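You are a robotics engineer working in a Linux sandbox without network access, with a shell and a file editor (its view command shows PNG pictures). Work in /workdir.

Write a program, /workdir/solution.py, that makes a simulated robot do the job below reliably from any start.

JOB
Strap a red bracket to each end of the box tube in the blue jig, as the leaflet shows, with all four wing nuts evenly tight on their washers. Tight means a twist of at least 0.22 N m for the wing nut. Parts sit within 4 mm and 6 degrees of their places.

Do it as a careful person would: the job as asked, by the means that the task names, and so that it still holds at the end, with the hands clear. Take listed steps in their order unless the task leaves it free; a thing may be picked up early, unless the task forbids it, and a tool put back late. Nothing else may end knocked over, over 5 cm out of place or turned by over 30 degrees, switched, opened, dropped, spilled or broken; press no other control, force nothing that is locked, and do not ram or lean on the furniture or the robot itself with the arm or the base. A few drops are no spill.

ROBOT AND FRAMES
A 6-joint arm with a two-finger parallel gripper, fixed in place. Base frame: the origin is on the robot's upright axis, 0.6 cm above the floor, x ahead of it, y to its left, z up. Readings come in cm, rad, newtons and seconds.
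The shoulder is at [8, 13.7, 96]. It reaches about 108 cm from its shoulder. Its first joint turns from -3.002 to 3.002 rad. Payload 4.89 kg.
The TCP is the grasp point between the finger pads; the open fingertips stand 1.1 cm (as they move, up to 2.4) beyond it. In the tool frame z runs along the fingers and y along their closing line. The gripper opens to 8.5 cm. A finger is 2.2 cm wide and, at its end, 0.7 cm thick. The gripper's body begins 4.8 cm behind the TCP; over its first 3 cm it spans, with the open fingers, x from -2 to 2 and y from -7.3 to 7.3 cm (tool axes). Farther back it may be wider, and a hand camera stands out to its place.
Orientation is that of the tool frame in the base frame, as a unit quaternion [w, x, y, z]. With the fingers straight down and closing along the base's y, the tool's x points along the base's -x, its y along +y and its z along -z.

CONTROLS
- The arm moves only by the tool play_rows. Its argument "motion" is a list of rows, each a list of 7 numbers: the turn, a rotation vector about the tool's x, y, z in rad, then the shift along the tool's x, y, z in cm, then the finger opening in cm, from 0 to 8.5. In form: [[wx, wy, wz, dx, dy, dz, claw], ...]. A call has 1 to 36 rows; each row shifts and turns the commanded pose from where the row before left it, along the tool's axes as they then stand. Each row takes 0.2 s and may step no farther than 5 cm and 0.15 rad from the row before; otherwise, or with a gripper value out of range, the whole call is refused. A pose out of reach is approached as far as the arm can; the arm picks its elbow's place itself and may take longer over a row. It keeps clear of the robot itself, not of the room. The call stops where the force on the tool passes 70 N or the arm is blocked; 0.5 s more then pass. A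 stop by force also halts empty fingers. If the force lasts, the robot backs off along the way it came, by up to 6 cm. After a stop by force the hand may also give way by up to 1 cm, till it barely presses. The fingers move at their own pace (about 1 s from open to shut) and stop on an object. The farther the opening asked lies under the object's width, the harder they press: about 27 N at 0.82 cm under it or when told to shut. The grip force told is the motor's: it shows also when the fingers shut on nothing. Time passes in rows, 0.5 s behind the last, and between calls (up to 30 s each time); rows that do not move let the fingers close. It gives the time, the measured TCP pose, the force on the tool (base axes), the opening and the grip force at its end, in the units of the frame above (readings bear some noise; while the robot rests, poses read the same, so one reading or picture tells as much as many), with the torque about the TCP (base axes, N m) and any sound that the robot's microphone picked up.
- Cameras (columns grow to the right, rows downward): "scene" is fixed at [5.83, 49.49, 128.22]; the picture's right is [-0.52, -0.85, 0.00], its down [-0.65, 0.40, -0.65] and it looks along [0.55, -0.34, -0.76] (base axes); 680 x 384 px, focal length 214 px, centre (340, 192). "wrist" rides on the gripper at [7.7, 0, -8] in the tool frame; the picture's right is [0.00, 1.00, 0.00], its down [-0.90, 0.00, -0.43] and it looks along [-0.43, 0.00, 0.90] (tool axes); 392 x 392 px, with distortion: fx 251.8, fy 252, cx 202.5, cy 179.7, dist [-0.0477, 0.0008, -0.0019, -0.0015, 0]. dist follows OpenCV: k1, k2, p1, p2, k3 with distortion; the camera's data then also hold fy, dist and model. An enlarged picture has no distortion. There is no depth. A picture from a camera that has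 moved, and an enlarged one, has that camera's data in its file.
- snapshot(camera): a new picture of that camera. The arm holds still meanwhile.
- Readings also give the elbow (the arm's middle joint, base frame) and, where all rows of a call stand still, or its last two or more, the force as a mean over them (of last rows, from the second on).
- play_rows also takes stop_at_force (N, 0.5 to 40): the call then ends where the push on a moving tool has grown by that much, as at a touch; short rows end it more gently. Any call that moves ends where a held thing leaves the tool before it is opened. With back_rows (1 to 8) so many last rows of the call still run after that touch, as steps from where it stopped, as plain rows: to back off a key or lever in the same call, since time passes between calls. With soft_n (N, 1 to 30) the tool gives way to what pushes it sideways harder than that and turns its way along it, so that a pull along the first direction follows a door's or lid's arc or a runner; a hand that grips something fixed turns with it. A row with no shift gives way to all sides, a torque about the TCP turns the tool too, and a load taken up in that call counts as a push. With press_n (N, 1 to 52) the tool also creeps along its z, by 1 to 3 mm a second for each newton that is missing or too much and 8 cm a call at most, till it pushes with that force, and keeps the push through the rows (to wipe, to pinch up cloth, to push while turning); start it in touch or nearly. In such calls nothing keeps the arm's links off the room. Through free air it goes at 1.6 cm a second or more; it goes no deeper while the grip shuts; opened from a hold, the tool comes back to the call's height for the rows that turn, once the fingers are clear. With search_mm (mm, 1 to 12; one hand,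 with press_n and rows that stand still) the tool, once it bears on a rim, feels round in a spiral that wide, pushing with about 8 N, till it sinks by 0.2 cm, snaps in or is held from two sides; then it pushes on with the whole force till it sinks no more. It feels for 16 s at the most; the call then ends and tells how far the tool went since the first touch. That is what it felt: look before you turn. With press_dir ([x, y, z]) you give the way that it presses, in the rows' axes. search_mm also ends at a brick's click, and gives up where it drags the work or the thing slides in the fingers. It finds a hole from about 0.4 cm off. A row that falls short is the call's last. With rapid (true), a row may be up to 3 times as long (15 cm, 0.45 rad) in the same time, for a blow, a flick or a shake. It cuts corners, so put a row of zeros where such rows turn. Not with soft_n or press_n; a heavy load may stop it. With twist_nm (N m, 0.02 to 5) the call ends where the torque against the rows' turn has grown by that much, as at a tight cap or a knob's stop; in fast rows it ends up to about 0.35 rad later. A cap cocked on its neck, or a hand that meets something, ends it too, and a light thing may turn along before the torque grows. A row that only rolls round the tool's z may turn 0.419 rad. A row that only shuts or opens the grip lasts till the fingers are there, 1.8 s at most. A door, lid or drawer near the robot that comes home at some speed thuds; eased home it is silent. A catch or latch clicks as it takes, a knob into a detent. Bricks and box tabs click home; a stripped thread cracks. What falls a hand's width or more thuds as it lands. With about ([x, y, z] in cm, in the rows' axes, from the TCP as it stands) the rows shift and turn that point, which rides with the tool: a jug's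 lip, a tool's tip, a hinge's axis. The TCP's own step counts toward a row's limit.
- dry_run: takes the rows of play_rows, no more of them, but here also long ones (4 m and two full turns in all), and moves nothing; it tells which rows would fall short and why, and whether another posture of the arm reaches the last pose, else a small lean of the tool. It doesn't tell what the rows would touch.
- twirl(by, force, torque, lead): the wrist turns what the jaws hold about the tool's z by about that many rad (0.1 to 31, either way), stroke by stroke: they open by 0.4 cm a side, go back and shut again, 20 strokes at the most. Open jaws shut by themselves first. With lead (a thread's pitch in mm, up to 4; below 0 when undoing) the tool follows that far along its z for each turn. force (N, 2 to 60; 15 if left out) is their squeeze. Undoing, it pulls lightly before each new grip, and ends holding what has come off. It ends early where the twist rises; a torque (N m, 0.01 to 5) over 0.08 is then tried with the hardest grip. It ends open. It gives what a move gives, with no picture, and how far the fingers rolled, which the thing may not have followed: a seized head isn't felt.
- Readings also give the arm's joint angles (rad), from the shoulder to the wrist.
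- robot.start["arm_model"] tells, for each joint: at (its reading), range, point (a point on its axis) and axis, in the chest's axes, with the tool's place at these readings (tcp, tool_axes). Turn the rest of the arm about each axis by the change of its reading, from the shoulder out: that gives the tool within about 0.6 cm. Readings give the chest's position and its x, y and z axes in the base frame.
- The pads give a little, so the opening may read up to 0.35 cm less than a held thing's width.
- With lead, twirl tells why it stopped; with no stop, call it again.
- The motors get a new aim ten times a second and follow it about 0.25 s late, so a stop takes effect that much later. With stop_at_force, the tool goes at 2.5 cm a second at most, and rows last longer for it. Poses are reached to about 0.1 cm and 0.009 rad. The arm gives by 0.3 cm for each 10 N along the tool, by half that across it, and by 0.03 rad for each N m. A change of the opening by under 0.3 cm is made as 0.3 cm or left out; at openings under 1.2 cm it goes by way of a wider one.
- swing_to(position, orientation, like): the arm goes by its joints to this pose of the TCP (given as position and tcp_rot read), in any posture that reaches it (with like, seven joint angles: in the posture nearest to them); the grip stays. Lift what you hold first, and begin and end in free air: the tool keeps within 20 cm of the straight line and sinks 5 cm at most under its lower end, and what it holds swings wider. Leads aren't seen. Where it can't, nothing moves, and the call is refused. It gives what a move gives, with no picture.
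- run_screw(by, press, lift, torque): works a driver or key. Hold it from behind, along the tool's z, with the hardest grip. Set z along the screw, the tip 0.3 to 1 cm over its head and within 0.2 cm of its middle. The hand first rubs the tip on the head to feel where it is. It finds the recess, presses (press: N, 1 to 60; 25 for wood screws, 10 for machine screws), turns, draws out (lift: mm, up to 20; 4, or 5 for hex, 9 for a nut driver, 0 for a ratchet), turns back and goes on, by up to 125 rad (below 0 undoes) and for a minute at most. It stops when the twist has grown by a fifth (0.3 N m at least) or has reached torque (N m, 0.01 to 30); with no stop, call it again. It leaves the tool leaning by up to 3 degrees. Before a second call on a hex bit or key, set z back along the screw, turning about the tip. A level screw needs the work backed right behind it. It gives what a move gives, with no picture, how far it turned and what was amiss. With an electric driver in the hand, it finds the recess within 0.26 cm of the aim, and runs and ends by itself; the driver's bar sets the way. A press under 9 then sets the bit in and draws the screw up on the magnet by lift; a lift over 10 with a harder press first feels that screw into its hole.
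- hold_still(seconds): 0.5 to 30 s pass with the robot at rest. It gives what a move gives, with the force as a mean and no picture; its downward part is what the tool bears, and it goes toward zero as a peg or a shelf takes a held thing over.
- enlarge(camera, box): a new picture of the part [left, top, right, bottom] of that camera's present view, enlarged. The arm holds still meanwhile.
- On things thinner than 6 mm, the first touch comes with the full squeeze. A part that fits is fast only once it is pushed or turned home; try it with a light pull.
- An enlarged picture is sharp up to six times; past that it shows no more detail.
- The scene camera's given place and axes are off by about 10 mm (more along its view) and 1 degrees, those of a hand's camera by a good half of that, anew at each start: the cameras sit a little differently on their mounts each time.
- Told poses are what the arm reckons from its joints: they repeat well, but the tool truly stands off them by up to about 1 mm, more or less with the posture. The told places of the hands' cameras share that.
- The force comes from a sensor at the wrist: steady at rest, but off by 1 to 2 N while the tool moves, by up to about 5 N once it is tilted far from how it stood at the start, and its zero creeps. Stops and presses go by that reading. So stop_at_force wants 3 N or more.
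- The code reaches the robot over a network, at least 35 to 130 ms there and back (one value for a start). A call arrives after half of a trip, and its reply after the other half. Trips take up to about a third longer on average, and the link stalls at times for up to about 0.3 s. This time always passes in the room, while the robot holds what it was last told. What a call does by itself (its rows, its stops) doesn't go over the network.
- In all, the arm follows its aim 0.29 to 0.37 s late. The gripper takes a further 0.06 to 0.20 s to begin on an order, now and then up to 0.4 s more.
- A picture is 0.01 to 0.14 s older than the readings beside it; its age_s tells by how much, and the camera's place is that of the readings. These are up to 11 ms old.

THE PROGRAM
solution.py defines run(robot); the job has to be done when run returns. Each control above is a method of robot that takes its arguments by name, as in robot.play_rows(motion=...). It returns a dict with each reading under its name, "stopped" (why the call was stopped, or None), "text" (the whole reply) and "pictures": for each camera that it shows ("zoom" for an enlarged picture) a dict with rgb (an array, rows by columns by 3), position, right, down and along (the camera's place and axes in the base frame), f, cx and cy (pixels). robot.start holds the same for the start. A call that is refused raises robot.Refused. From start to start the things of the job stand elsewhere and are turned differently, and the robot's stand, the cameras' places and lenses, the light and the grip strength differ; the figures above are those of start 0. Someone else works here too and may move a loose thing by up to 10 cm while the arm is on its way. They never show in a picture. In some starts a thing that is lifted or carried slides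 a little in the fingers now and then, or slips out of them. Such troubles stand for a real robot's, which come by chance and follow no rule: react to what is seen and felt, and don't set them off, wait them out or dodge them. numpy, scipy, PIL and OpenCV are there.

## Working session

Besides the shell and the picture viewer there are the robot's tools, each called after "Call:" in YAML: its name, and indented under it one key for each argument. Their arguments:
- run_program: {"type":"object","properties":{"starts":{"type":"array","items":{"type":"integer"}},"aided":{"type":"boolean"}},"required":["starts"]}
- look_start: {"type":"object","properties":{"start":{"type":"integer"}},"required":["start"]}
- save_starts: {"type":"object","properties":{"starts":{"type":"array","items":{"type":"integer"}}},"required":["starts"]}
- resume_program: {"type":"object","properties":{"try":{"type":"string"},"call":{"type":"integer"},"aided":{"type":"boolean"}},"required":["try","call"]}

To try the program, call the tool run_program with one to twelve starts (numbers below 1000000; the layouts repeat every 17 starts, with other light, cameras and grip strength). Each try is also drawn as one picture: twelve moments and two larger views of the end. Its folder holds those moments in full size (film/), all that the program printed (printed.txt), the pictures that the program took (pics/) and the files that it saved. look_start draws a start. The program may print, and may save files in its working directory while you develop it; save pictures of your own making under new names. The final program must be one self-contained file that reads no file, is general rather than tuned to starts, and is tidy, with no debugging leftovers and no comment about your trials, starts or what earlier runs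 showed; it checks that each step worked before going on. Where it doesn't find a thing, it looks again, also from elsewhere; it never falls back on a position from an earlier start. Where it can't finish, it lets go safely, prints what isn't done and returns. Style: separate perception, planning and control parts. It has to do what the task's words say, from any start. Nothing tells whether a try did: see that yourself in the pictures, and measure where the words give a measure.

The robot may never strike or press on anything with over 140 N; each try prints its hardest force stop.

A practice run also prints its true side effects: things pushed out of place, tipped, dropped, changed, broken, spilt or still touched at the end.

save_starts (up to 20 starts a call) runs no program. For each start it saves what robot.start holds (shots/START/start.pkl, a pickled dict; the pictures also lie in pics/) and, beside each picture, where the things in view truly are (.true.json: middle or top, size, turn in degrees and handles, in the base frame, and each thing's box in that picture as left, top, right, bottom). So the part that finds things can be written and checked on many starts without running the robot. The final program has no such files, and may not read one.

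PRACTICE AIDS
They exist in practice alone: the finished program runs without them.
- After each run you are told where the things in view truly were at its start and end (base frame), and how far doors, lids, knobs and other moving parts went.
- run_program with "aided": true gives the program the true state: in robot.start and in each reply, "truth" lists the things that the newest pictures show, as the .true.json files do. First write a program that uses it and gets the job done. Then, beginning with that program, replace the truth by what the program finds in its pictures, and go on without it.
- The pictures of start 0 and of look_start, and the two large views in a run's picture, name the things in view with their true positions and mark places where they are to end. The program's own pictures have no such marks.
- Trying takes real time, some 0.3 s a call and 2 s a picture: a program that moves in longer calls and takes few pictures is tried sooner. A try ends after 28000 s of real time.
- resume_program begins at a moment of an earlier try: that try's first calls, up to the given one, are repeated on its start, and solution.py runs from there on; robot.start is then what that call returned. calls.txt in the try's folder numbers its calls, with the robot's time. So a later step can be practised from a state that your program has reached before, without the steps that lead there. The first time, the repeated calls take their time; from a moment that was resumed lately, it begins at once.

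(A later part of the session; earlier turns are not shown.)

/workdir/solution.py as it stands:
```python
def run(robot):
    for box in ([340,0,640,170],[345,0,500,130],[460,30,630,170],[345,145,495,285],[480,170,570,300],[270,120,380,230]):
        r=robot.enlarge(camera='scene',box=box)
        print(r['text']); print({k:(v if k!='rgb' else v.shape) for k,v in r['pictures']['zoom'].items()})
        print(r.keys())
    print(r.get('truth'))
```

Call:
run_program:
  starts: [3]
  aided: true

```text
start 3: the program ran to its end; ended at 1 s after 6 calls; force stops 0; side effects: none; picture: runs/003_start3/film.png
truly, at the start (base frame, cm): box tube middle [26.3, 80.8, 77.8], turned 124.0 degrees; black bolt strap middle [57.9, 62.0, 75.3], turned -39.0 degrees; red angle bracket middle [39.8, 70.1, 78.6], turned -135.0 degrees; large washer middle [78.9, 42.7, 77.1], turned -129.0 degrees; large washer middle [83.6, 38.9, 77.1], turned -129.0 degrees; black bolt strap middle [67.9, 54.8, 75.3], turned -27.0 degrees; red angle bracket middle [45.1, 64.8, 78.6], turned -135.0 degrees; large washer middle [82.1, 46.6, 77.1], turned -129.0 degrees; large washer middle [86.8, 42.8, 77.1], turned -129.0 degrees; wing nut middle [73.1, 20.0, 75.6], turned 92.0 degrees; wing nut middle [53.5, 35.6, 75.6], turned 19.0 degrees; wing nut middle [64.2, 44.6, 76.3], turned -45.0 degrees; wing nut middle [71.2, 57.3, 75.6], turned 134.0 degrees; batten board middle [42.1, 67.8, 77.5], turned -45.0 degrees
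truly, at the end (base frame, cm): box tube middle [26.3, 80.8, 77.8], turned 124.0 degrees; black bolt strap middle [57.9, 62.0, 75.3], turned -39.0 degrees; red angle bracket middle [39.8, 70.1, 78.6], turned -135.0 degrees; large washer middle [78.9, 42.7, 77.1], turned -129.0 degrees; large washer middle [83.6, 38.9, 77.1], turned -129.0 degrees; black bolt strap middle [67.9, 54.8, 75.3], turned -27.0 degrees; red angle bracket middle [45.1, 64.8, 78.6], turned -135.0 degrees; large washer middle [82.1, 46.6, 77.1], turned -129.0 degrees; large washer middle [86.8, 42.8, 77.1], turned -129.0 degrees; wing nut middle [73.1, 20.0, 75.6], turned 92.0 degrees; wing nut middle [53.5, 35.6, 75.6], turned 19.0 degrees; wing nut middle [64.2, 44.6, 76.3], turned -45.0 degrees; wing nut middle [71.2, 57.3, 75.6], turned 134.0 degrees; batten board middle [42.1, 67.8, 77.5], turned -45.0 degrees
[ 0.0684,  0.1816, -0.981 ]), 'f': 917.4, 'cx': -206.5, 'cy': 65.0, 'age_s': 0.113, 'rgb': (384, 680, 3)}
dict_keys(['stopped', 'text', '2.95 times; it has an f, cx and cy of its own', 'truth', 'pictures'])
3.49 times; it has an f, cx and cy of its own
{'position': array([ 40.11,  50.27, 145.  ]), 'right': array([ 0.9358, -0.3527,  0.    ]), 'down': array([-0.346, -0.918, -0.194]), 'along': array([ 0.0684,  0.1816, -0.981 ]), 'f': 1084.1, 'cx': 392.4, 'cy': 251.3, 'age_s': 0.13, 'rgb': (384, 680, 3)}
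dict_keys(['stopped', 'text', '3.49 times; it has an f, cx and cy of its own', 'truth', 'pictures'])
[{'name': 'box tube', 'centre': [26.3, 80.8, 77.8], 'size': [22.0, 4.0, 6.0], 'yaw': 124.0, 'tilt': 0, 'foot_top_z': [74.8, 80.8]}, {'name': 'black bolt strap', 'centre': [57.9, 62.0, 75.3], 'size': [9.6, 1.2, 7.4], 'yaw': -39.0, 'tilt': 92, 'foot_top_z': [74.5, 76.1]}, {'name': 'red angle bracket', 'centre': [39.8, 70.1, 78.6], 'size': [15.6, 3.8, 3.8], 'yaw': -135.0, 'tilt': 90, 'foot_top_z': [76.7, 80.5]}, {'name': 'large washer', 'centre': [78.9, 42.7, 77.1], 'size': [2.4, 2.4, 0.2], 'yaw': -129.0, 'tilt': 0, 'foot_top_z': [77.0, 77.2]}, {'name': 'large washer', 'centre': [83.6, 38.9, 77.1], 'size': [2.4, 2.4, 0.2], 'yaw': -129.0, 'tilt': 0, 'foot_top_z': [77.0, 77.2]}, {'name': 'black bolt strap', 'centre': [67.9, 54.8, 75.3], 'size': [9.6, 1.2, 7.4], 'yaw': -27.0, 'tilt': 92, 'foot_top_z': [74.5, 76.1]}, {'name': 'red angle bracket', 'centre': [45.1, 64.8, 78.6], 'size': [15.6, 3.8, 3.8], 'yaw': -135.0, 'tilt': 90, 'foot_top_z': [76.7, 80.5]}, {'name': 'large washer', 'centre': [82.1, 46.6, 77.1], 'size': [2.4, 2.4, 0.2], 'yaw': -129.0, 'tilt': 0, 'foot_top_z': [77.0, 77.2]}, {'name': 'large washer', 'centre': [86.8, 42.8, 77.1], 'size': [2.4, 2.4, 0.2], 'yaw': -129.0, 'tilt': 0, 'foot_top_z': [77.0, 77.2]}, {'name': 'wing nut', 'centre': [73.1, 20.0, 75.6], 'size': [3.8, 1.7, 2.1], 'yaw': 92.0, 'tilt': 90, 'foot_top_z': [74.8, 76.5]}, {'name': 'wing nut', 'centre': [53.5, 35.6, 75.6], 'size': [3.8, 1.7, 2.1], 'yaw': 19.0, 'tilt': 90, 'foot_top_z': [74.1, 77.0]}, {'name': 'wing nut', 'centre': [64.2, 44.6, 76.3], 'size': [3.8, 1.7, 2.1], 'yaw': -45.0, 'tilt': 123, 'foot_top_z': [75.0, 77.6]}, {'name': 'wing nut', 'centre': [71.2, 57.3, 75.6], 'size': [3.8, 1.7, 2.1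], 'yaw': 134.0, 'tilt': 90, 'foot_top_z': [74.8, 76.5]}, {'name': 'batten board', 'centre': [42.1, 67.8, 77.5], 'size': [13.0, 17.0, 5.4], 'yaw': -45.0, 'tilt': 0, 'foot_top_z': [74.8, 80.2]}]
```

```bash
cd /workdir; ls -R runs/003_start3; cat runs/003_start3/calls.txt; cat > dev/tile.py <<'E'
import sys,cv2,numpy as np
# tile.py out ncols scale files...
out,n,sc=sys.argv[1],int(sys.argv[2]),float(sys.argv[3])
ims=[]
for f in sys.argv[4:]:
    im=cv2.imread(f); im=cv2.resize(im,None,fx=sc,fy=sc,interpolation=cv2.INTER_CUBIC if sc>1 else cv2.INTER_AREA)
    cv2.putText(im,f.split('/')[-1][:-4],(4,14),0,0.5,(0,255,255),1); ims.append(im)
H=max(i.shape[0] for i in ims);W=max(i.shape[1] for i in ims)
ims=[np.pad(i,((0,H-i.shape[0]),(0,W-i.shape[1]),(0,0))) for i in ims]
while len(ims)%n: ims.append(ims[0]*0)
cv2.imwrite(out,np.vstack([np.hstack(ims[i:i+n]) for i in range(0,len(ims),n)]))
E
python3 dev/tile.py v/a.png 2 1.3 runs/003_start3/pics/*zoom.png
```

```text
runs/003_start3:
calls.txt
film
film.png
pics
printed.txt
solution.py

runs/003_start3/film:
00_0s.png
01_0s.png
02_0s.png
03_0s.png
04_0s.png
05_0s.png
06_1s.png
07_1s.png
08_1s.png
09_1s.png
10_1s.png
11_1s.png

runs/003_start3/pics:
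000_scene.json
000_scene.png
000_wrist.json
000_wrist.png
001_zoom.json
001_zoom.png
002_zoom.json
002_zoom.png
003_zoom.json
003_zoom.png
004_zoom.json
004_zoom.png
005_zoom.json
005_zoom.png
006_zoom.json
006_zoom.png
1 0.1 s enlarge
2 0.2 s enlarge
3 0.3 s enlarge
4 0.5 s enlarge
5 0.6 s enlarge
6 0.8 s enlarge
```

View /workdir/v/a.png

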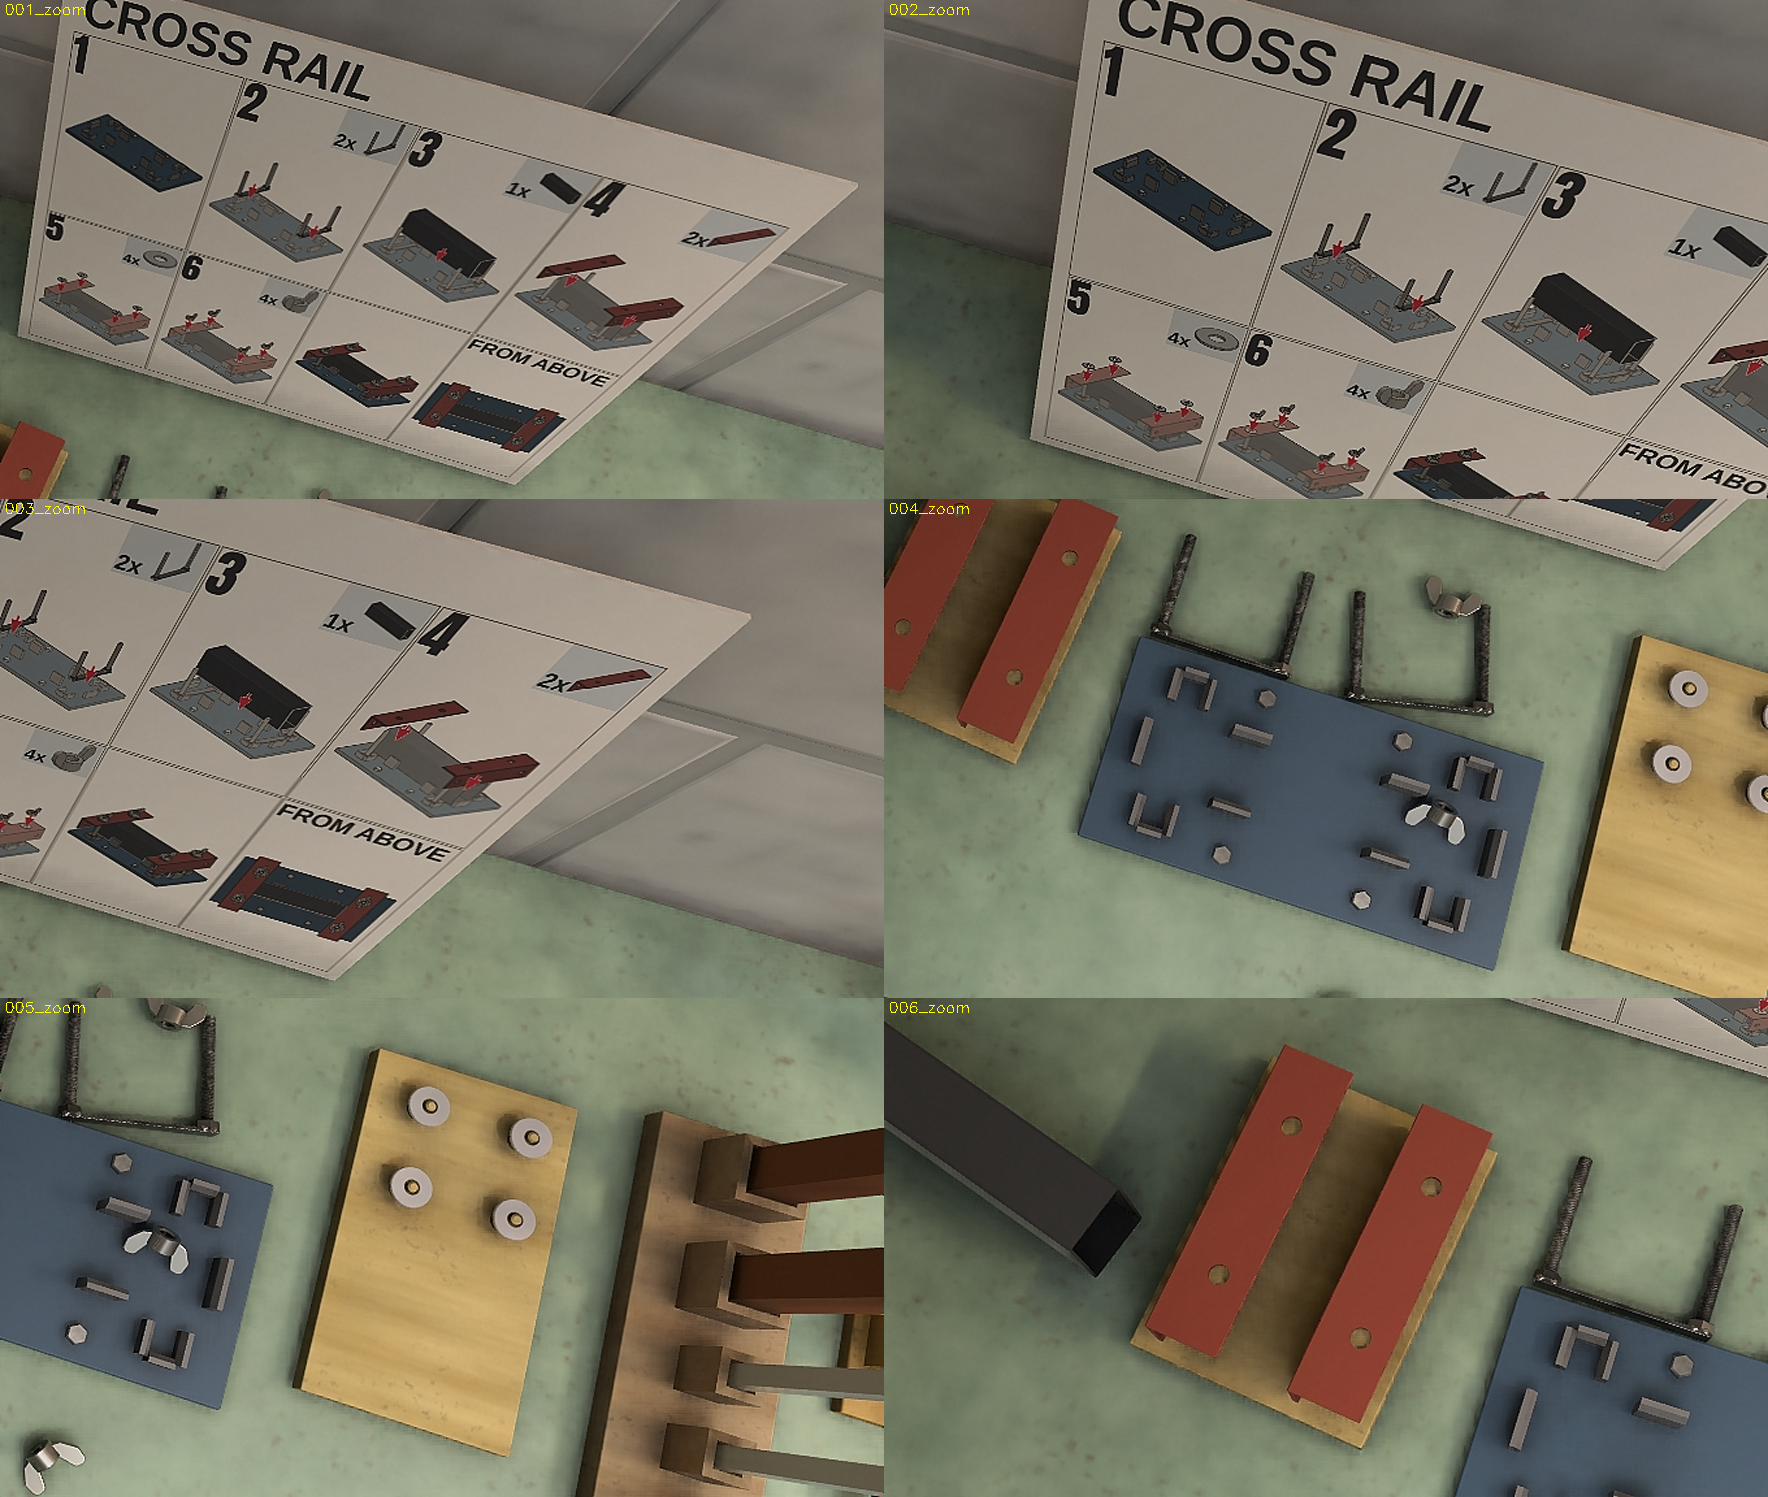

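```bash
cd /workdir; mkdir -p src; cat > src/a_geom.py <<'E'
import itertools
import math

import cv2
import numpy as np
from scipy import ndimage, optimize
from scipy.spatial.transform import Rotation

# ======================================================================
# Geometry (cm, rad; a pose is a 4 x 4 matrix)
# ======================================================================

EX, EY, EZ = np.eye(3)
rad = math.radians


def unit(v):
    v = np.asarray(v, float)
    return v / (np.linalg.norm(v, axis=-1, keepdims=True) + 1e-12)


def norm(v):
    return float(np.linalg.norm(v))


def wrap(a, period=2 * math.pi):
    return (a + period / 2) % period - period / 2


def rot(vec):
    return cv2.Rodrigues(np.asarray(vec, float))[0]


def rotvec(R):
    return Rotation.from_matrix(R).as_rotvec()


def pose(R=None, p=(0, 0, 0)):
    T = np.eye(4)
    if R is not None:
        T[:3, :3] = R
    T[:3, 3] = p
    return T


def inv(T):
    return pose(T[:3, :3].T, -T[:3, :3].T @ T[:3, 3])


def apply(T, pts):
    return np.asarray(pts, float) @ T[:3, :3].T + T[:3, 3]


def shifted(T, d):
    """T moved by d, given in the axes of its parent frame."""
    return pose(T[:3, :3], T[:3, 3] + np.asarray(d, float))


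def turned(T, vec, centre=None):
    """T turned by a rotation vector of its parent frame about a point (its own origin if none)."""
    centre = T[:3, 3] if centre is None else np.asarray(centre, float)
    R = rot(vec)
    return pose(R @ T[:3, :3], centre + R @ (T[:3, 3] - centre))


def frame_zx(z, x):
    """The rotation with this z axis and its x axis nearest to x."""
    z = unit(z)
    y = unit(np.cross(z, x))
    return np.column_stack([np.cross(y, z), y, z])


def heading(a):
    return np.array([math.cos(a), math.sin(a), 0.0])


def azimuth(v):
    return math.atan2(v[1], v[0])


def angle_between(a, b):
    return math.acos(float(np.clip(unit(a) @ unit(b), -1, 1)))


def gap(A, B):
    """Distance and angle between two poses."""
    return norm(A[:3, 3] - B[:3, 3]), norm(rotvec(A[:3, :3].T @ B[:3, :3]))


def blend(A, B, s):
    R = A[:3, :3] @ rot(s * rotvec(A[:3, :3].T @ B[:3, :3]))
    return pose(R, (1 - s) * A[:3, 3] + s * B[:3, 3])


E
cat > dev/x1.py <<'E'
import time,pickle,os
def tpose(r):
    w,x,y,z=r['tcp_rot']; return pose(Rotation.from_quat([x,y,z,w]).as_matrix(),r['position'])
class A:
    def __init__(s,robot): s.robot=robot; s.r=robot.start; s.T=tpose(s.r); s.open=8.5; s.log=[]
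    def move(s,T,step=3,astep=0.13,**kw):
        d,a=gap(s.T,T); n=max(1,int(np.ceil(max(d/step,a/astep))))
        P=[blend(s.T,T,i/n) for i in range(n+1)]
        rows=[]
        for a_,b in zip(P,P[1:]):
            D=inv(a_)@b; rows.append([*rotvec(D[:3,:3]),*D[:3,3],s.open])
        for i in range(0,n,36):
            t=time.time()
            s.r=s.robot.play_rows(motion=[[float(v) for v in r] for r in rows[i:i+36]],**kw)
        s.T=tpose(s.r)
        print('move err',np.round(s.T[:3,3]-T[:3,3],3),np.round(rotvec(s.T[:3,:3]@T[:3,:3].T),4),s.r['stopped'],round(time.time()-t,2),s.r['time_s'])
        return s.r
def run(robot):
    a=A(robot)
    yaw=rad(-39); J=pose(rot(EZ*yaw),[58,48.5,74.8])
    def view(pt,az,el,dist,zooms=(),name=''):
        pt=apply(J,pt) if name=='j' else np.array(pt,float)
        d=heading(az+yaw)*math.cos(el)-EZ*math.sin(el)
        right=np.cross(heading(az+yaw),EZ)
        Rc=frame_zx(d,-right)
        C=pose(Rc,pt-d*dist)
        X=pose(np.column_stack([[0,1,0],unit([-0.9037,0,-0.4282]),unit([-0.4282,0,0.9037])]),[7.7,0,-8])
        T=C@inv(X)
        r=a.move(T)
        r=robot.hold_still(seconds=0.5); print('  after hold',np.round(tpose(r)[:3,3]-T[:3,3],3)); a.T=tpose(r)
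        t=time.time()
        p=robot.snapshot(camera='wrist'); print(time.time()-t, p['text'],p.keys())
        a.log.append((dict(r),dict(p['pictures']['wrist'])))
        for z in zooms:
            h=196/z
            t=time.time()
            p=robot.enlarge(camera='wrist',box=[202-h,180-h,202+h,180+h]); print(time.time()-t,p['text'])
            a.log.append((dict(r),dict(p['pictures']['zoom'])))
    r=a.move(shifted(a.T,[0,0,3])); print(r['text'],r.keys(),r['pictures'].keys(),type(r))
    view([0,0,0],rad(90),rad(80),24,(1.01,2),'j')
    view([8,0,0],rad(90),rad(75),16,(1.5,),'j')
    view([-8,0,0],rad(90),rad(60),16,(1.5,),'j')
    view([-8,0,0],rad(180),rad(45),18,(1.5,),'j')
    view([57.9,62,75.3],rad(90),rad(65),17,(2,))
    view([53.5,35.6,75.6],rad(90),rad(89),15,(4,))
    view([53.5,35.6,75.6],rad(148),rad(40),17,(5,))
    view([53.5,35.6,75.6],rad(58),rad(40),17,(5,))
    view([53.5,35.6,75.6],rad(-32),rad(40),17,(5,))
    pickle.dump([({k:v for k,v in r.items() if k!='pictures'},p) for r,p in a.log],open('log.pkl','wb'))
E
cat src/a_geom.py dev/x1.py > solution.py
```

```text
(no output)
```

Call:
run_program:
  starts: [3]
  aided: true

```text
start 3: the program crashed; ended at 6 s after 5 calls; force stops 0; side effects: none; picture: runs/004_start3/film.png
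truly, at the start (base frame, cm): box tube middle [26.3, 80.8, 77.8], turned 124.0 degrees; black bolt strap middle [57.9, 62.0, 75.3], turned -39.0 degrees; red angle bracket middle [39.8, 70.1, 78.6], turned -135.0 degrees; large washer middle [78.9, 42.7, 77.1], turned -129.0 degrees; large washer middle [83.6, 38.9, 77.1], turned -129.0 degrees; black bolt strap middle [67.9, 54.8, 75.3], turned -27.0 degrees; red angle bracket middle [45.1, 64.8, 78.6], turned -135.0 degrees; large washer middle [82.1, 46.6, 77.1], turned -129.0 degrees; large washer middle [86.8, 42.8, 77.1], turned -129.0 degrees; wing nut middle [73.1, 20.0, 75.6], turned 92.0 degrees; wing nut middle [53.5, 35.6, 75.6], turned 19.0 degrees; wing nut middle [64.2, 44.6, 76.3], turned -45.0 degrees; wing nut middle [71.2, 57.3, 75.6], turned 134.0 degrees; batten board middle [42.1, 67.8, 77.5], turned -45.0 degrees
truly, at the end (base frame, cm): box tube middle [26.3, 80.8, 77.8], turned 124.0 degrees; black bolt strap middle [57.9, 62.0, 75.3], turned -39.0 degrees; red angle bracket middle [39.8, 70.1, 78.6], turned -135.0 degrees; large washer middle [78.9, 42.7, 77.1], turned -129.0 degrees; black bolt strap middle [67.9, 54.8, 75.3], turned -27.0 degrees; red angle bracket middle [45.1, 64.8, 78.6], turned -135.0 degrees; large washer middle [82.1, 46.6, 77.1], turned -129.0 degrees; large washer middle [86.8, 42.8, 77.1], turned -129.0 degrees; wing nut middle [53.5, 35.6, 75.6], turned 19.0 degrees; wing nut middle [64.2, 44.6, 76.3], turned -45.0 degrees; wing nut middle [71.2, 57.3, 75.6], turned 134.0 degrees; leaflet middle [72.7, 72.0, 89.5], turned -39.0 degrees; peg board middle [79.7, 38.8, 76.1], turned -39.0 degrees; batten board middle [42.1, 67.8, 77.5], turned -45.0 degrees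; square picket middle [89.8, 27.3, 85.5], turned -39.0 degrees; railing post middle [93.1, 31.4, 84.5], turned -39.0 degrees
move err [-0.02 -0.02 -0.01] [0. 0. 0.] None 0.44 0.9
time_s: 0.9
position: [24.29, 52.04, 105.38]
tcp_rot: [0.0, 0.0, 1.0, 0.0]
wrist_force: [-0.6, -0.2, -0.1]
torque: [0.04, -0.11, -0.01]
opening: 8.53
finger_force: 0.0
joint angles: [0.988, 0.124, 0.0, 1.669, 1.792, 1.571, 0.988]
elbow: [8.29, 4.81, 138.19]
joints allow a turn about the tool's z of: [1.92, -4.014]
chest position: [-0.02, 0.01, 96.01]
chest axes: [[1.0, 0.0, 0.0], [0.0, 1.0, 0.0], [0.0, 0.0, 1.0]] dict_keys(['stopped', 'text', 'time_s', 'position', 'tcp_rot', 'wrist_force', 'torque', 'opening', 'finger_force', 'joint angles', 'elbow', "joints allow a turn about the tool's z of", 'chest position', 'chest axes', 'truth', 'pictures']) dict_keys([]) <class 'dict'>
move err [ 0.023 -0.016  0.058] [-0.0022  0.0019 -0.0016] None 1.48 4.2
  after hold [-0.017  0.004  0.078]
0.4487330913543701 taken dict_keys(['stopped', 'text', 'taken', 'truth', 'pictures'])
Traceback (most recent call last):
  File "solution.py", line 134, in run
    view([0,0,0],rad(90),rad(80),24,(1.01,2),'j')
    ~~~~^^^^^^^^^^^^^^^^^^^^^^^^^^^^^^^^^^^^^^^^^
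  File "solution.py", line 131, in view
    p=robot.enlarge(camera='wrist',box=[202-h,180-h,202+h,180+h]); print(time.time()-t,p['text'])
Refused: -14.059405940594047 is not a number from 0 to 392
```

```bash
cd /workdir; sed -i 's/box=\[202-h,180-h,202+h,180+h\]/box=[196-h,196-h,196+h,196+h]/' dev/x1.py; cat src/a_geom.py dev/x1.py > solution.py
```

```text
(no output)
```

Call:
run_program:
  starts: [3]
  aided: true

```text
start 3: the program ran to its end; ended at 39 s after 38 calls; force stops 0; side effects: none; picture: runs/005_start3/film.png
truly, at the start (base frame, cm): box tube middle [26.3, 80.8, 77.8], turned 124.0 degrees; black bolt strap middle [57.9, 62.0, 75.3], turned -39.0 degrees; red angle bracket middle [39.8, 70.1, 78.6], turned -135.0 degrees; large washer middle [78.9, 42.7, 77.1], turned -129.0 degrees; large washer middle [83.6, 38.9, 77.1], turned -129.0 degrees; black bolt strap middle [67.9, 54.8, 75.3], turned -27.0 degrees; red angle bracket middle [45.1, 64.8, 78.6], turned -135.0 degrees; large washer middle [82.1, 46.6, 77.1], turned -129.0 degrees; large washer middle [86.8, 42.8, 77.1], turned -129.0 degrees; wing nut middle [73.1, 20.0, 75.6], turned 92.0 degrees; wing nut middle [53.5, 35.6, 75.6], turned 19.0 degrees; wing nut middle [64.2, 44.6, 76.3], turned -45.0 degrees; wing nut middle [71.2, 57.3, 75.6], turned 134.0 degrees; batten board middle [42.1, 67.8, 77.5], turned -45.0 degrees
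truly, at the end (base frame, cm): box tube middle [26.3, 80.8, 77.8], turned 124.0 degrees; black bolt strap middle [57.9, 62.0, 75.3], turned -39.0 degrees; red angle bracket middle [39.8, 70.1, 78.6], turned -135.0 degrees; large washer middle [78.9, 42.7, 77.1], turned -129.0 degrees; large washer middle [83.6, 38.9, 77.1], turned -129.0 degrees; black bolt strap middle [67.9, 54.8, 75.3], turned -27.0 degrees; red angle bracket middle [45.1, 64.8, 78.6], turned -135.0 degrees; large washer middle [82.1, 46.6, 77.1], turned -129.0 degrees; large washer middle [86.8, 42.8, 77.1], turned -129.0 degrees; wing nut middle [73.1, 20.0, 75.6], turned 92.0 degrees; wing nut middle [53.5, 35.6, 75.6], turned 19.0 degrees; wing nut middle [64.2, 44.6, 76.3], turned -45.0 degrees; wing nut middle [71.2, 57.3, 75.6], turned 134.0 degrees; peg board middle [79.7, 38.8, 76.1], turned -39.0 degrees; batten board middle [42.1, 67.8, 77.5], turned -45.0 degrees; square picket middle [81.4, 16.8, 85.5], turned -39.0 degrees
l's z of", 'chest position', 'chest axes', 'truth', 'pictures']) dict_keys([]) <class 'dict'>
move err [ 0.023 -0.016  0.058] [-0.0022  0.0019 -0.0016] None 1.15 4.2
  after hold [-0.017  0.004  0.078]
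0.43705177307128906 taken dict_keys(['stopped', 'text', 'taken', 'truth', 'pictures'])
0.28731536865234375 0.94 times; it has an f, cx and cy of its own
0.24906468391418457 1.96 times; it has an f, cx and cy of its own
move err [ 0.027 -0.006 -0.021] [ 0.0029 -0.0016  0.003 ] None 0.62 7.6
  after hold [ 0.057  0.034 -0.041]
0.3021409511566162 taken dict_keys(['stopped', 'text', 'taken', 'truth', 'pictures'])
0.2450859546661377 1.45 times; it has an f, cx and cy of its own
move err [-0.046 -0.025  0.053] [-0.0059  0.0006  0.0039] None 0.75 10.9
  after hold [-0.036 -0.015  0.053]
0.29910826683044434 taken dict_keys(['stopped', 'text', 'taken', 'truth', 'pictures'])
0.26027369499206543 1.45 times; it has an f, cx and cy of its own
move err [ 0.052  0.009 -0.023] [ 0.0025  0.0019 -0.0028] None 1.25 15.7
  after hold [ 0.032  0.009 -0.033]
0.4144728183746338 taken dict_keys(['stopped', 'text', 'taken', 'truth', 'pictures'])
0.2519369125366211 1.45 times; it has an f, cx and cy of its own
move err [-0.063 -0.042  0.1  ] [ 0.0057 -0.0012 -0.0031] None 1.27 20.4
  after hold [-0.073 -0.052  0.09 ]
0.3436713218688965 taken dict_keys(['stopped', 'text', 'taken', 'truth', 'pictures'])
0.27109622955322266 1.96 times; it has an f, cx and cy of its own
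move err [ 0.146 -0.004  0.026] [ 0.0016 -0.0021  0.0044] None 0.99 24.4
  after hold [0.136 0.036 0.006]
0.28197455406188965 taken dict_keys(['stopped', 'text', 'taken', 'truth', 'pictures'])
0.2804126739501953 3.98 times; it has an f, cx and cy of its own
move err [-0.005 -0.048  0.043] [ 0.0038  0.0063 -0.0046] None 1.0 28.5
  after hold [-0.015 -0.038  0.033]
0.4048774242401123 taken dict_keys(['stopped', 'text', 'taken', 'truth', 'pictures'])
0.23883461952209473 4.98 times; it has an f, cx and cy of its own
move err [-0.038 -0.025 -0.067] [ 0.0032 -0.0027  0.0042] None 1.2 33.2
  after hold [-0.028 -0.025 -0.067]
0.6559047698974609 taken dict_keys(['stopped', 'text', 'taken', 'truth', 'pictures'])
0.25156617164611816 4.98 times; it has an f, cx and cy of its own
move err [-0.015 -0.012  0.073] [-0.0033 -0.0072 -0.0089] None 1.3 38.0
  after hold [-0.035 -0.002  0.073]
0.6656234264373779 taken dict_keys(['stopped', 'text', 'taken', 'truth', 'pictures'])
0.2834916114807129 4.98 times; it has an f, cx and cy of its own
```

```bash
cd /workdir; ls runs/005_start3 runs/005_start3/pics | tr '\n' ' '; cd runs/005_start3/pics; cat 001_wrist.json 002_zoom.json 003_zoom.json; python3 /workdir/dev/tile.py /workdir/v/a.png 4 1.25 001_wrist.png *zoom.png
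```

```text
runs/005_start3: calls.txt film film.png log.pkl pics printed.txt solution.py  runs/005_start3/pics: 000_scene.json 000_scene.png 000_wrist.json 000_wrist.png 005_wrist.json 005_wrist.png 006_zoom.json 006_zoom.png 007_zoom.json 007_zoom.png 010_wrist.json 010_wrist.png 011_zoom.json 011_zoom.png 015_wrist.json 015_wrist.png 016_zoom.json 016_zoom.png 020_wrist.json 020_wrist.png 021_zoom.json 021_zoom.png 024_wrist.json 024_wrist.png 025_zoom.json 025_zoom.png 029_wrist.json 029_wrist.png 030_zoom.json 030_zoom.png 034_wrist.json 034_wrist.png 035_zoom.json 035_zoom.png 038_wrist.json 038_wrist.png 039_zoom.json 039_zoom.png 043_wrist.json 043_wrist.png 044_zoom.json 044_zoom.png cat: 001_wrist.json: No such file or directory
cat: 002_zoom.json: No such file or directory
cat: 003_zoom.json: No such file or directory
[ WARN:0@0.004] global loadsave.cpp:275 findDecoder imread_('001_wrist.png'): can't open/read file: check file path/integrity
Traceback (most recent call last):
  File "/workdir/dev/tile.py", line 6, in <module>
    im=cv2.imread(f); im=cv2.resize(im,None,fx=sc,fy=sc,interpolation=cv2.INTER_CUBIC if sc>1 else cv2.INTER_AREA)
                         ~~~~~~~~~~^^^^^^^^^^^^^^^^^^^^^^^^^^^^^^^^^^^^^^^^^^^^^^^^^^^^^^^^^^^^^^^^^^^^^^^^^^^^^^^
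cv2.error: OpenCV(4.12.0) /io/opencv/modules/imgproc/src/resize.cpp:4208: error: (-215:Assertion failed) !ssize.empty() in function 'resize'
```

View /workdir/v/a.png

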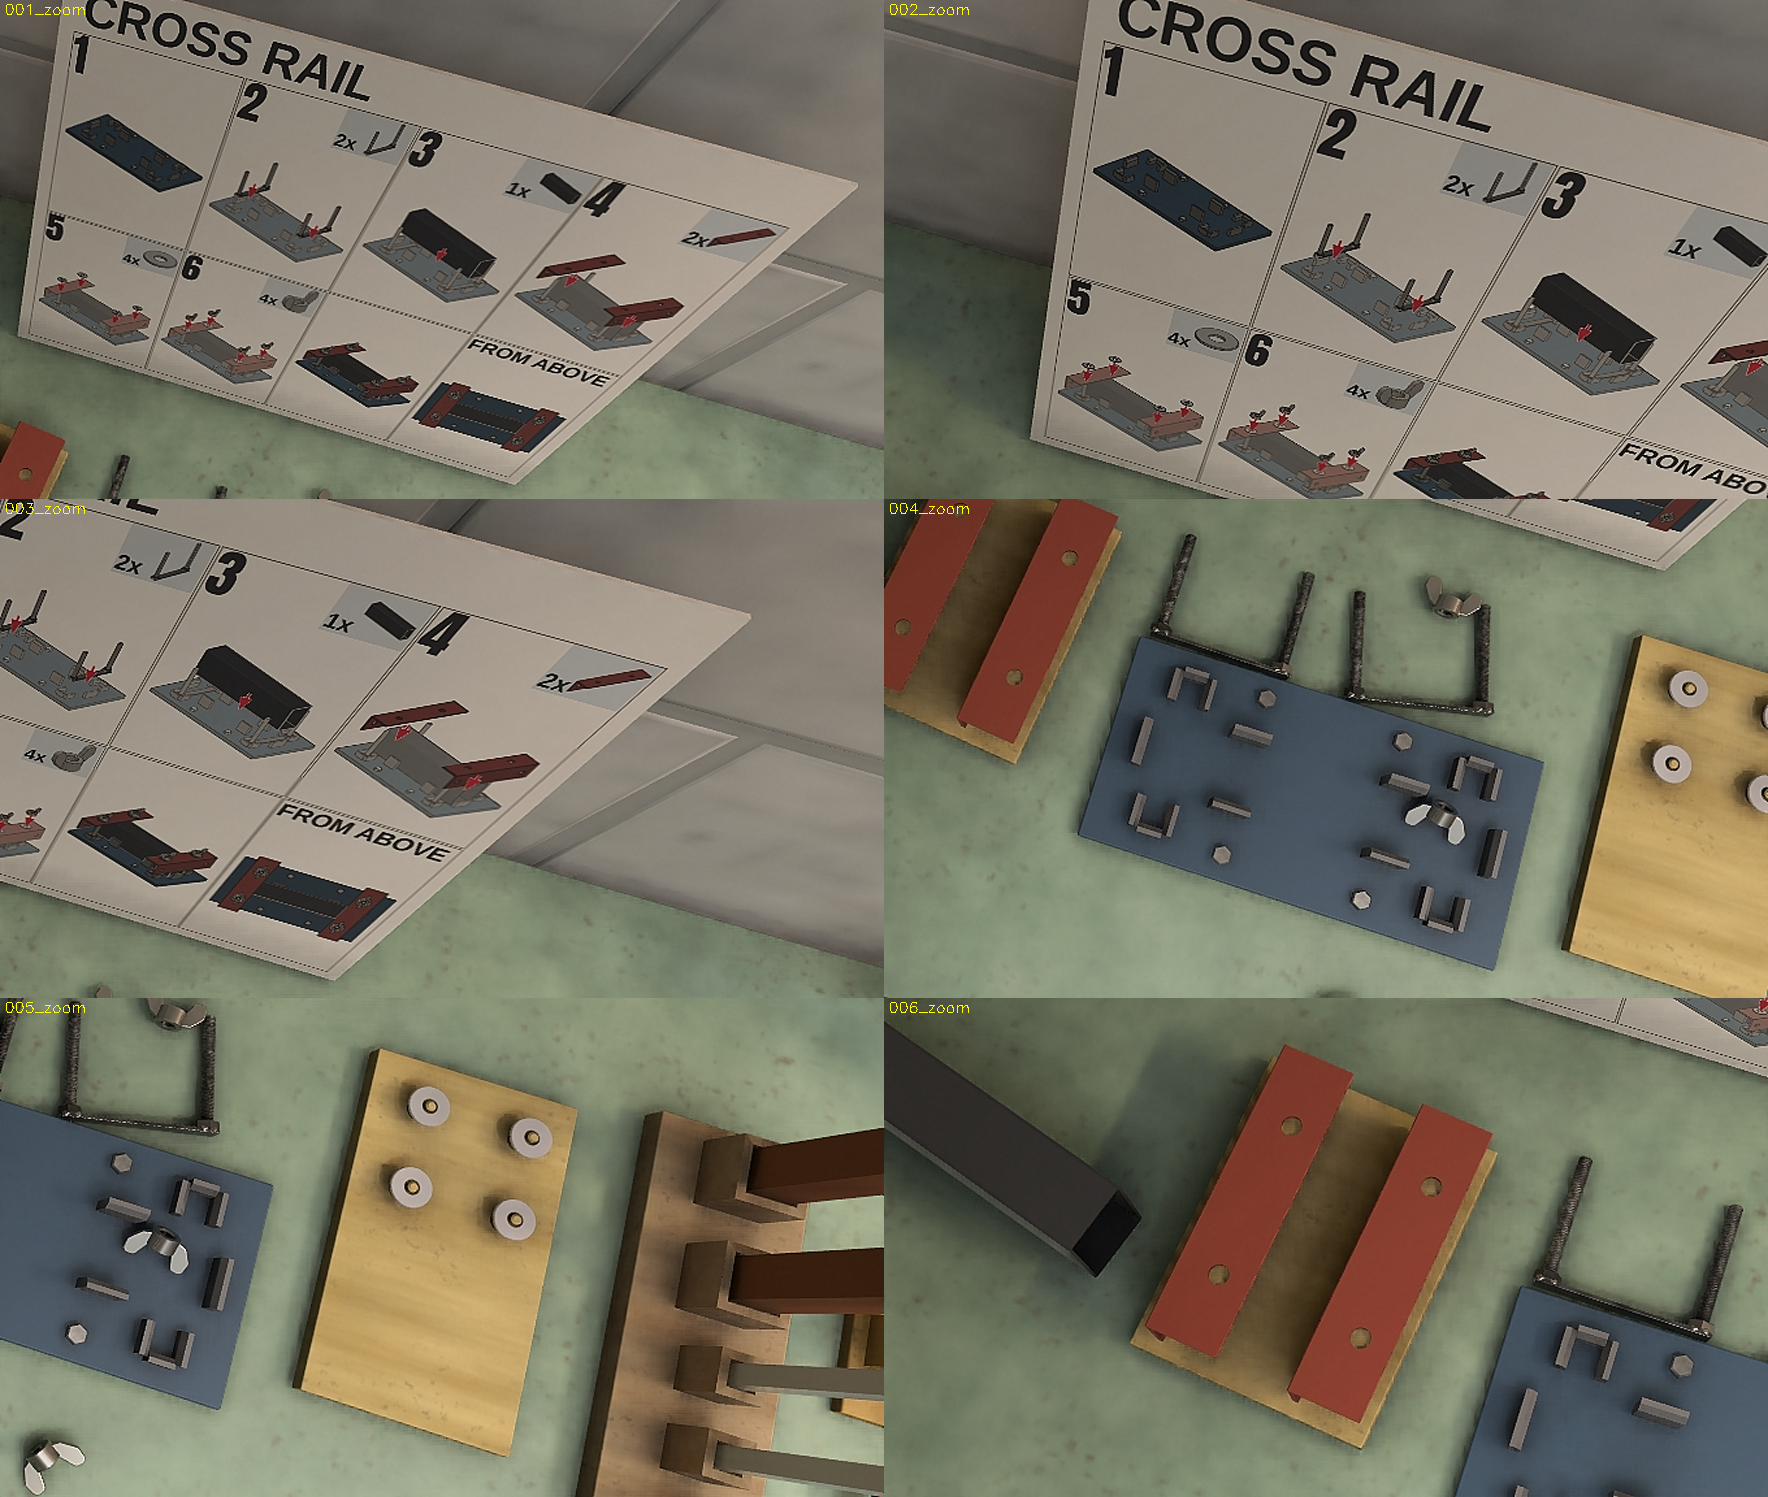

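```bash
cd /workdir/runs/005_start3/pics; rm /workdir/v/a.png; cat 005_wrist.json 006_zoom.json 007_zoom.json; python3 /workdir/dev/tile.py /workdir/v/a.png 4 1.25 005_wrist.png *zoom.png
```

```text
{"position": [55.33, 45.23, 98.42], "right": [-0.775, 0.6319, -0.0004], "down": [0.6221, 0.7632, 0.1747], "along": [0.1106, 0.1352, -0.9846], "f": 251.8, "cx": 202.5, "cy": 179.7, "fy": 252.0, "dist": [-0.0477, 0.0008, -0.0019, -0.0015, 0], "model": "radial", "age_s": 0.106}{"position": [55.33, 45.23, 98.42], "right": [-0.775, 0.6319, -0.0003], "down": [0.6221, 0.7632, 0.1747], "along": [0.1106, 0.1352, -0.9846], "f": 235.6, "cx": 201.8, "cy": 176.9, "age_s": 0.113}{"position": [55.33, 45.23, 98.42], "right": [-0.7751, 0.6319, -0.0003], "down": [0.6221, 0.7632, 0.1747], "along": [0.1106, 0.1352, -0.9846], "f": 493.9, "cx": 208.6, "cy": 162.3, "age_s": 0.12}
```

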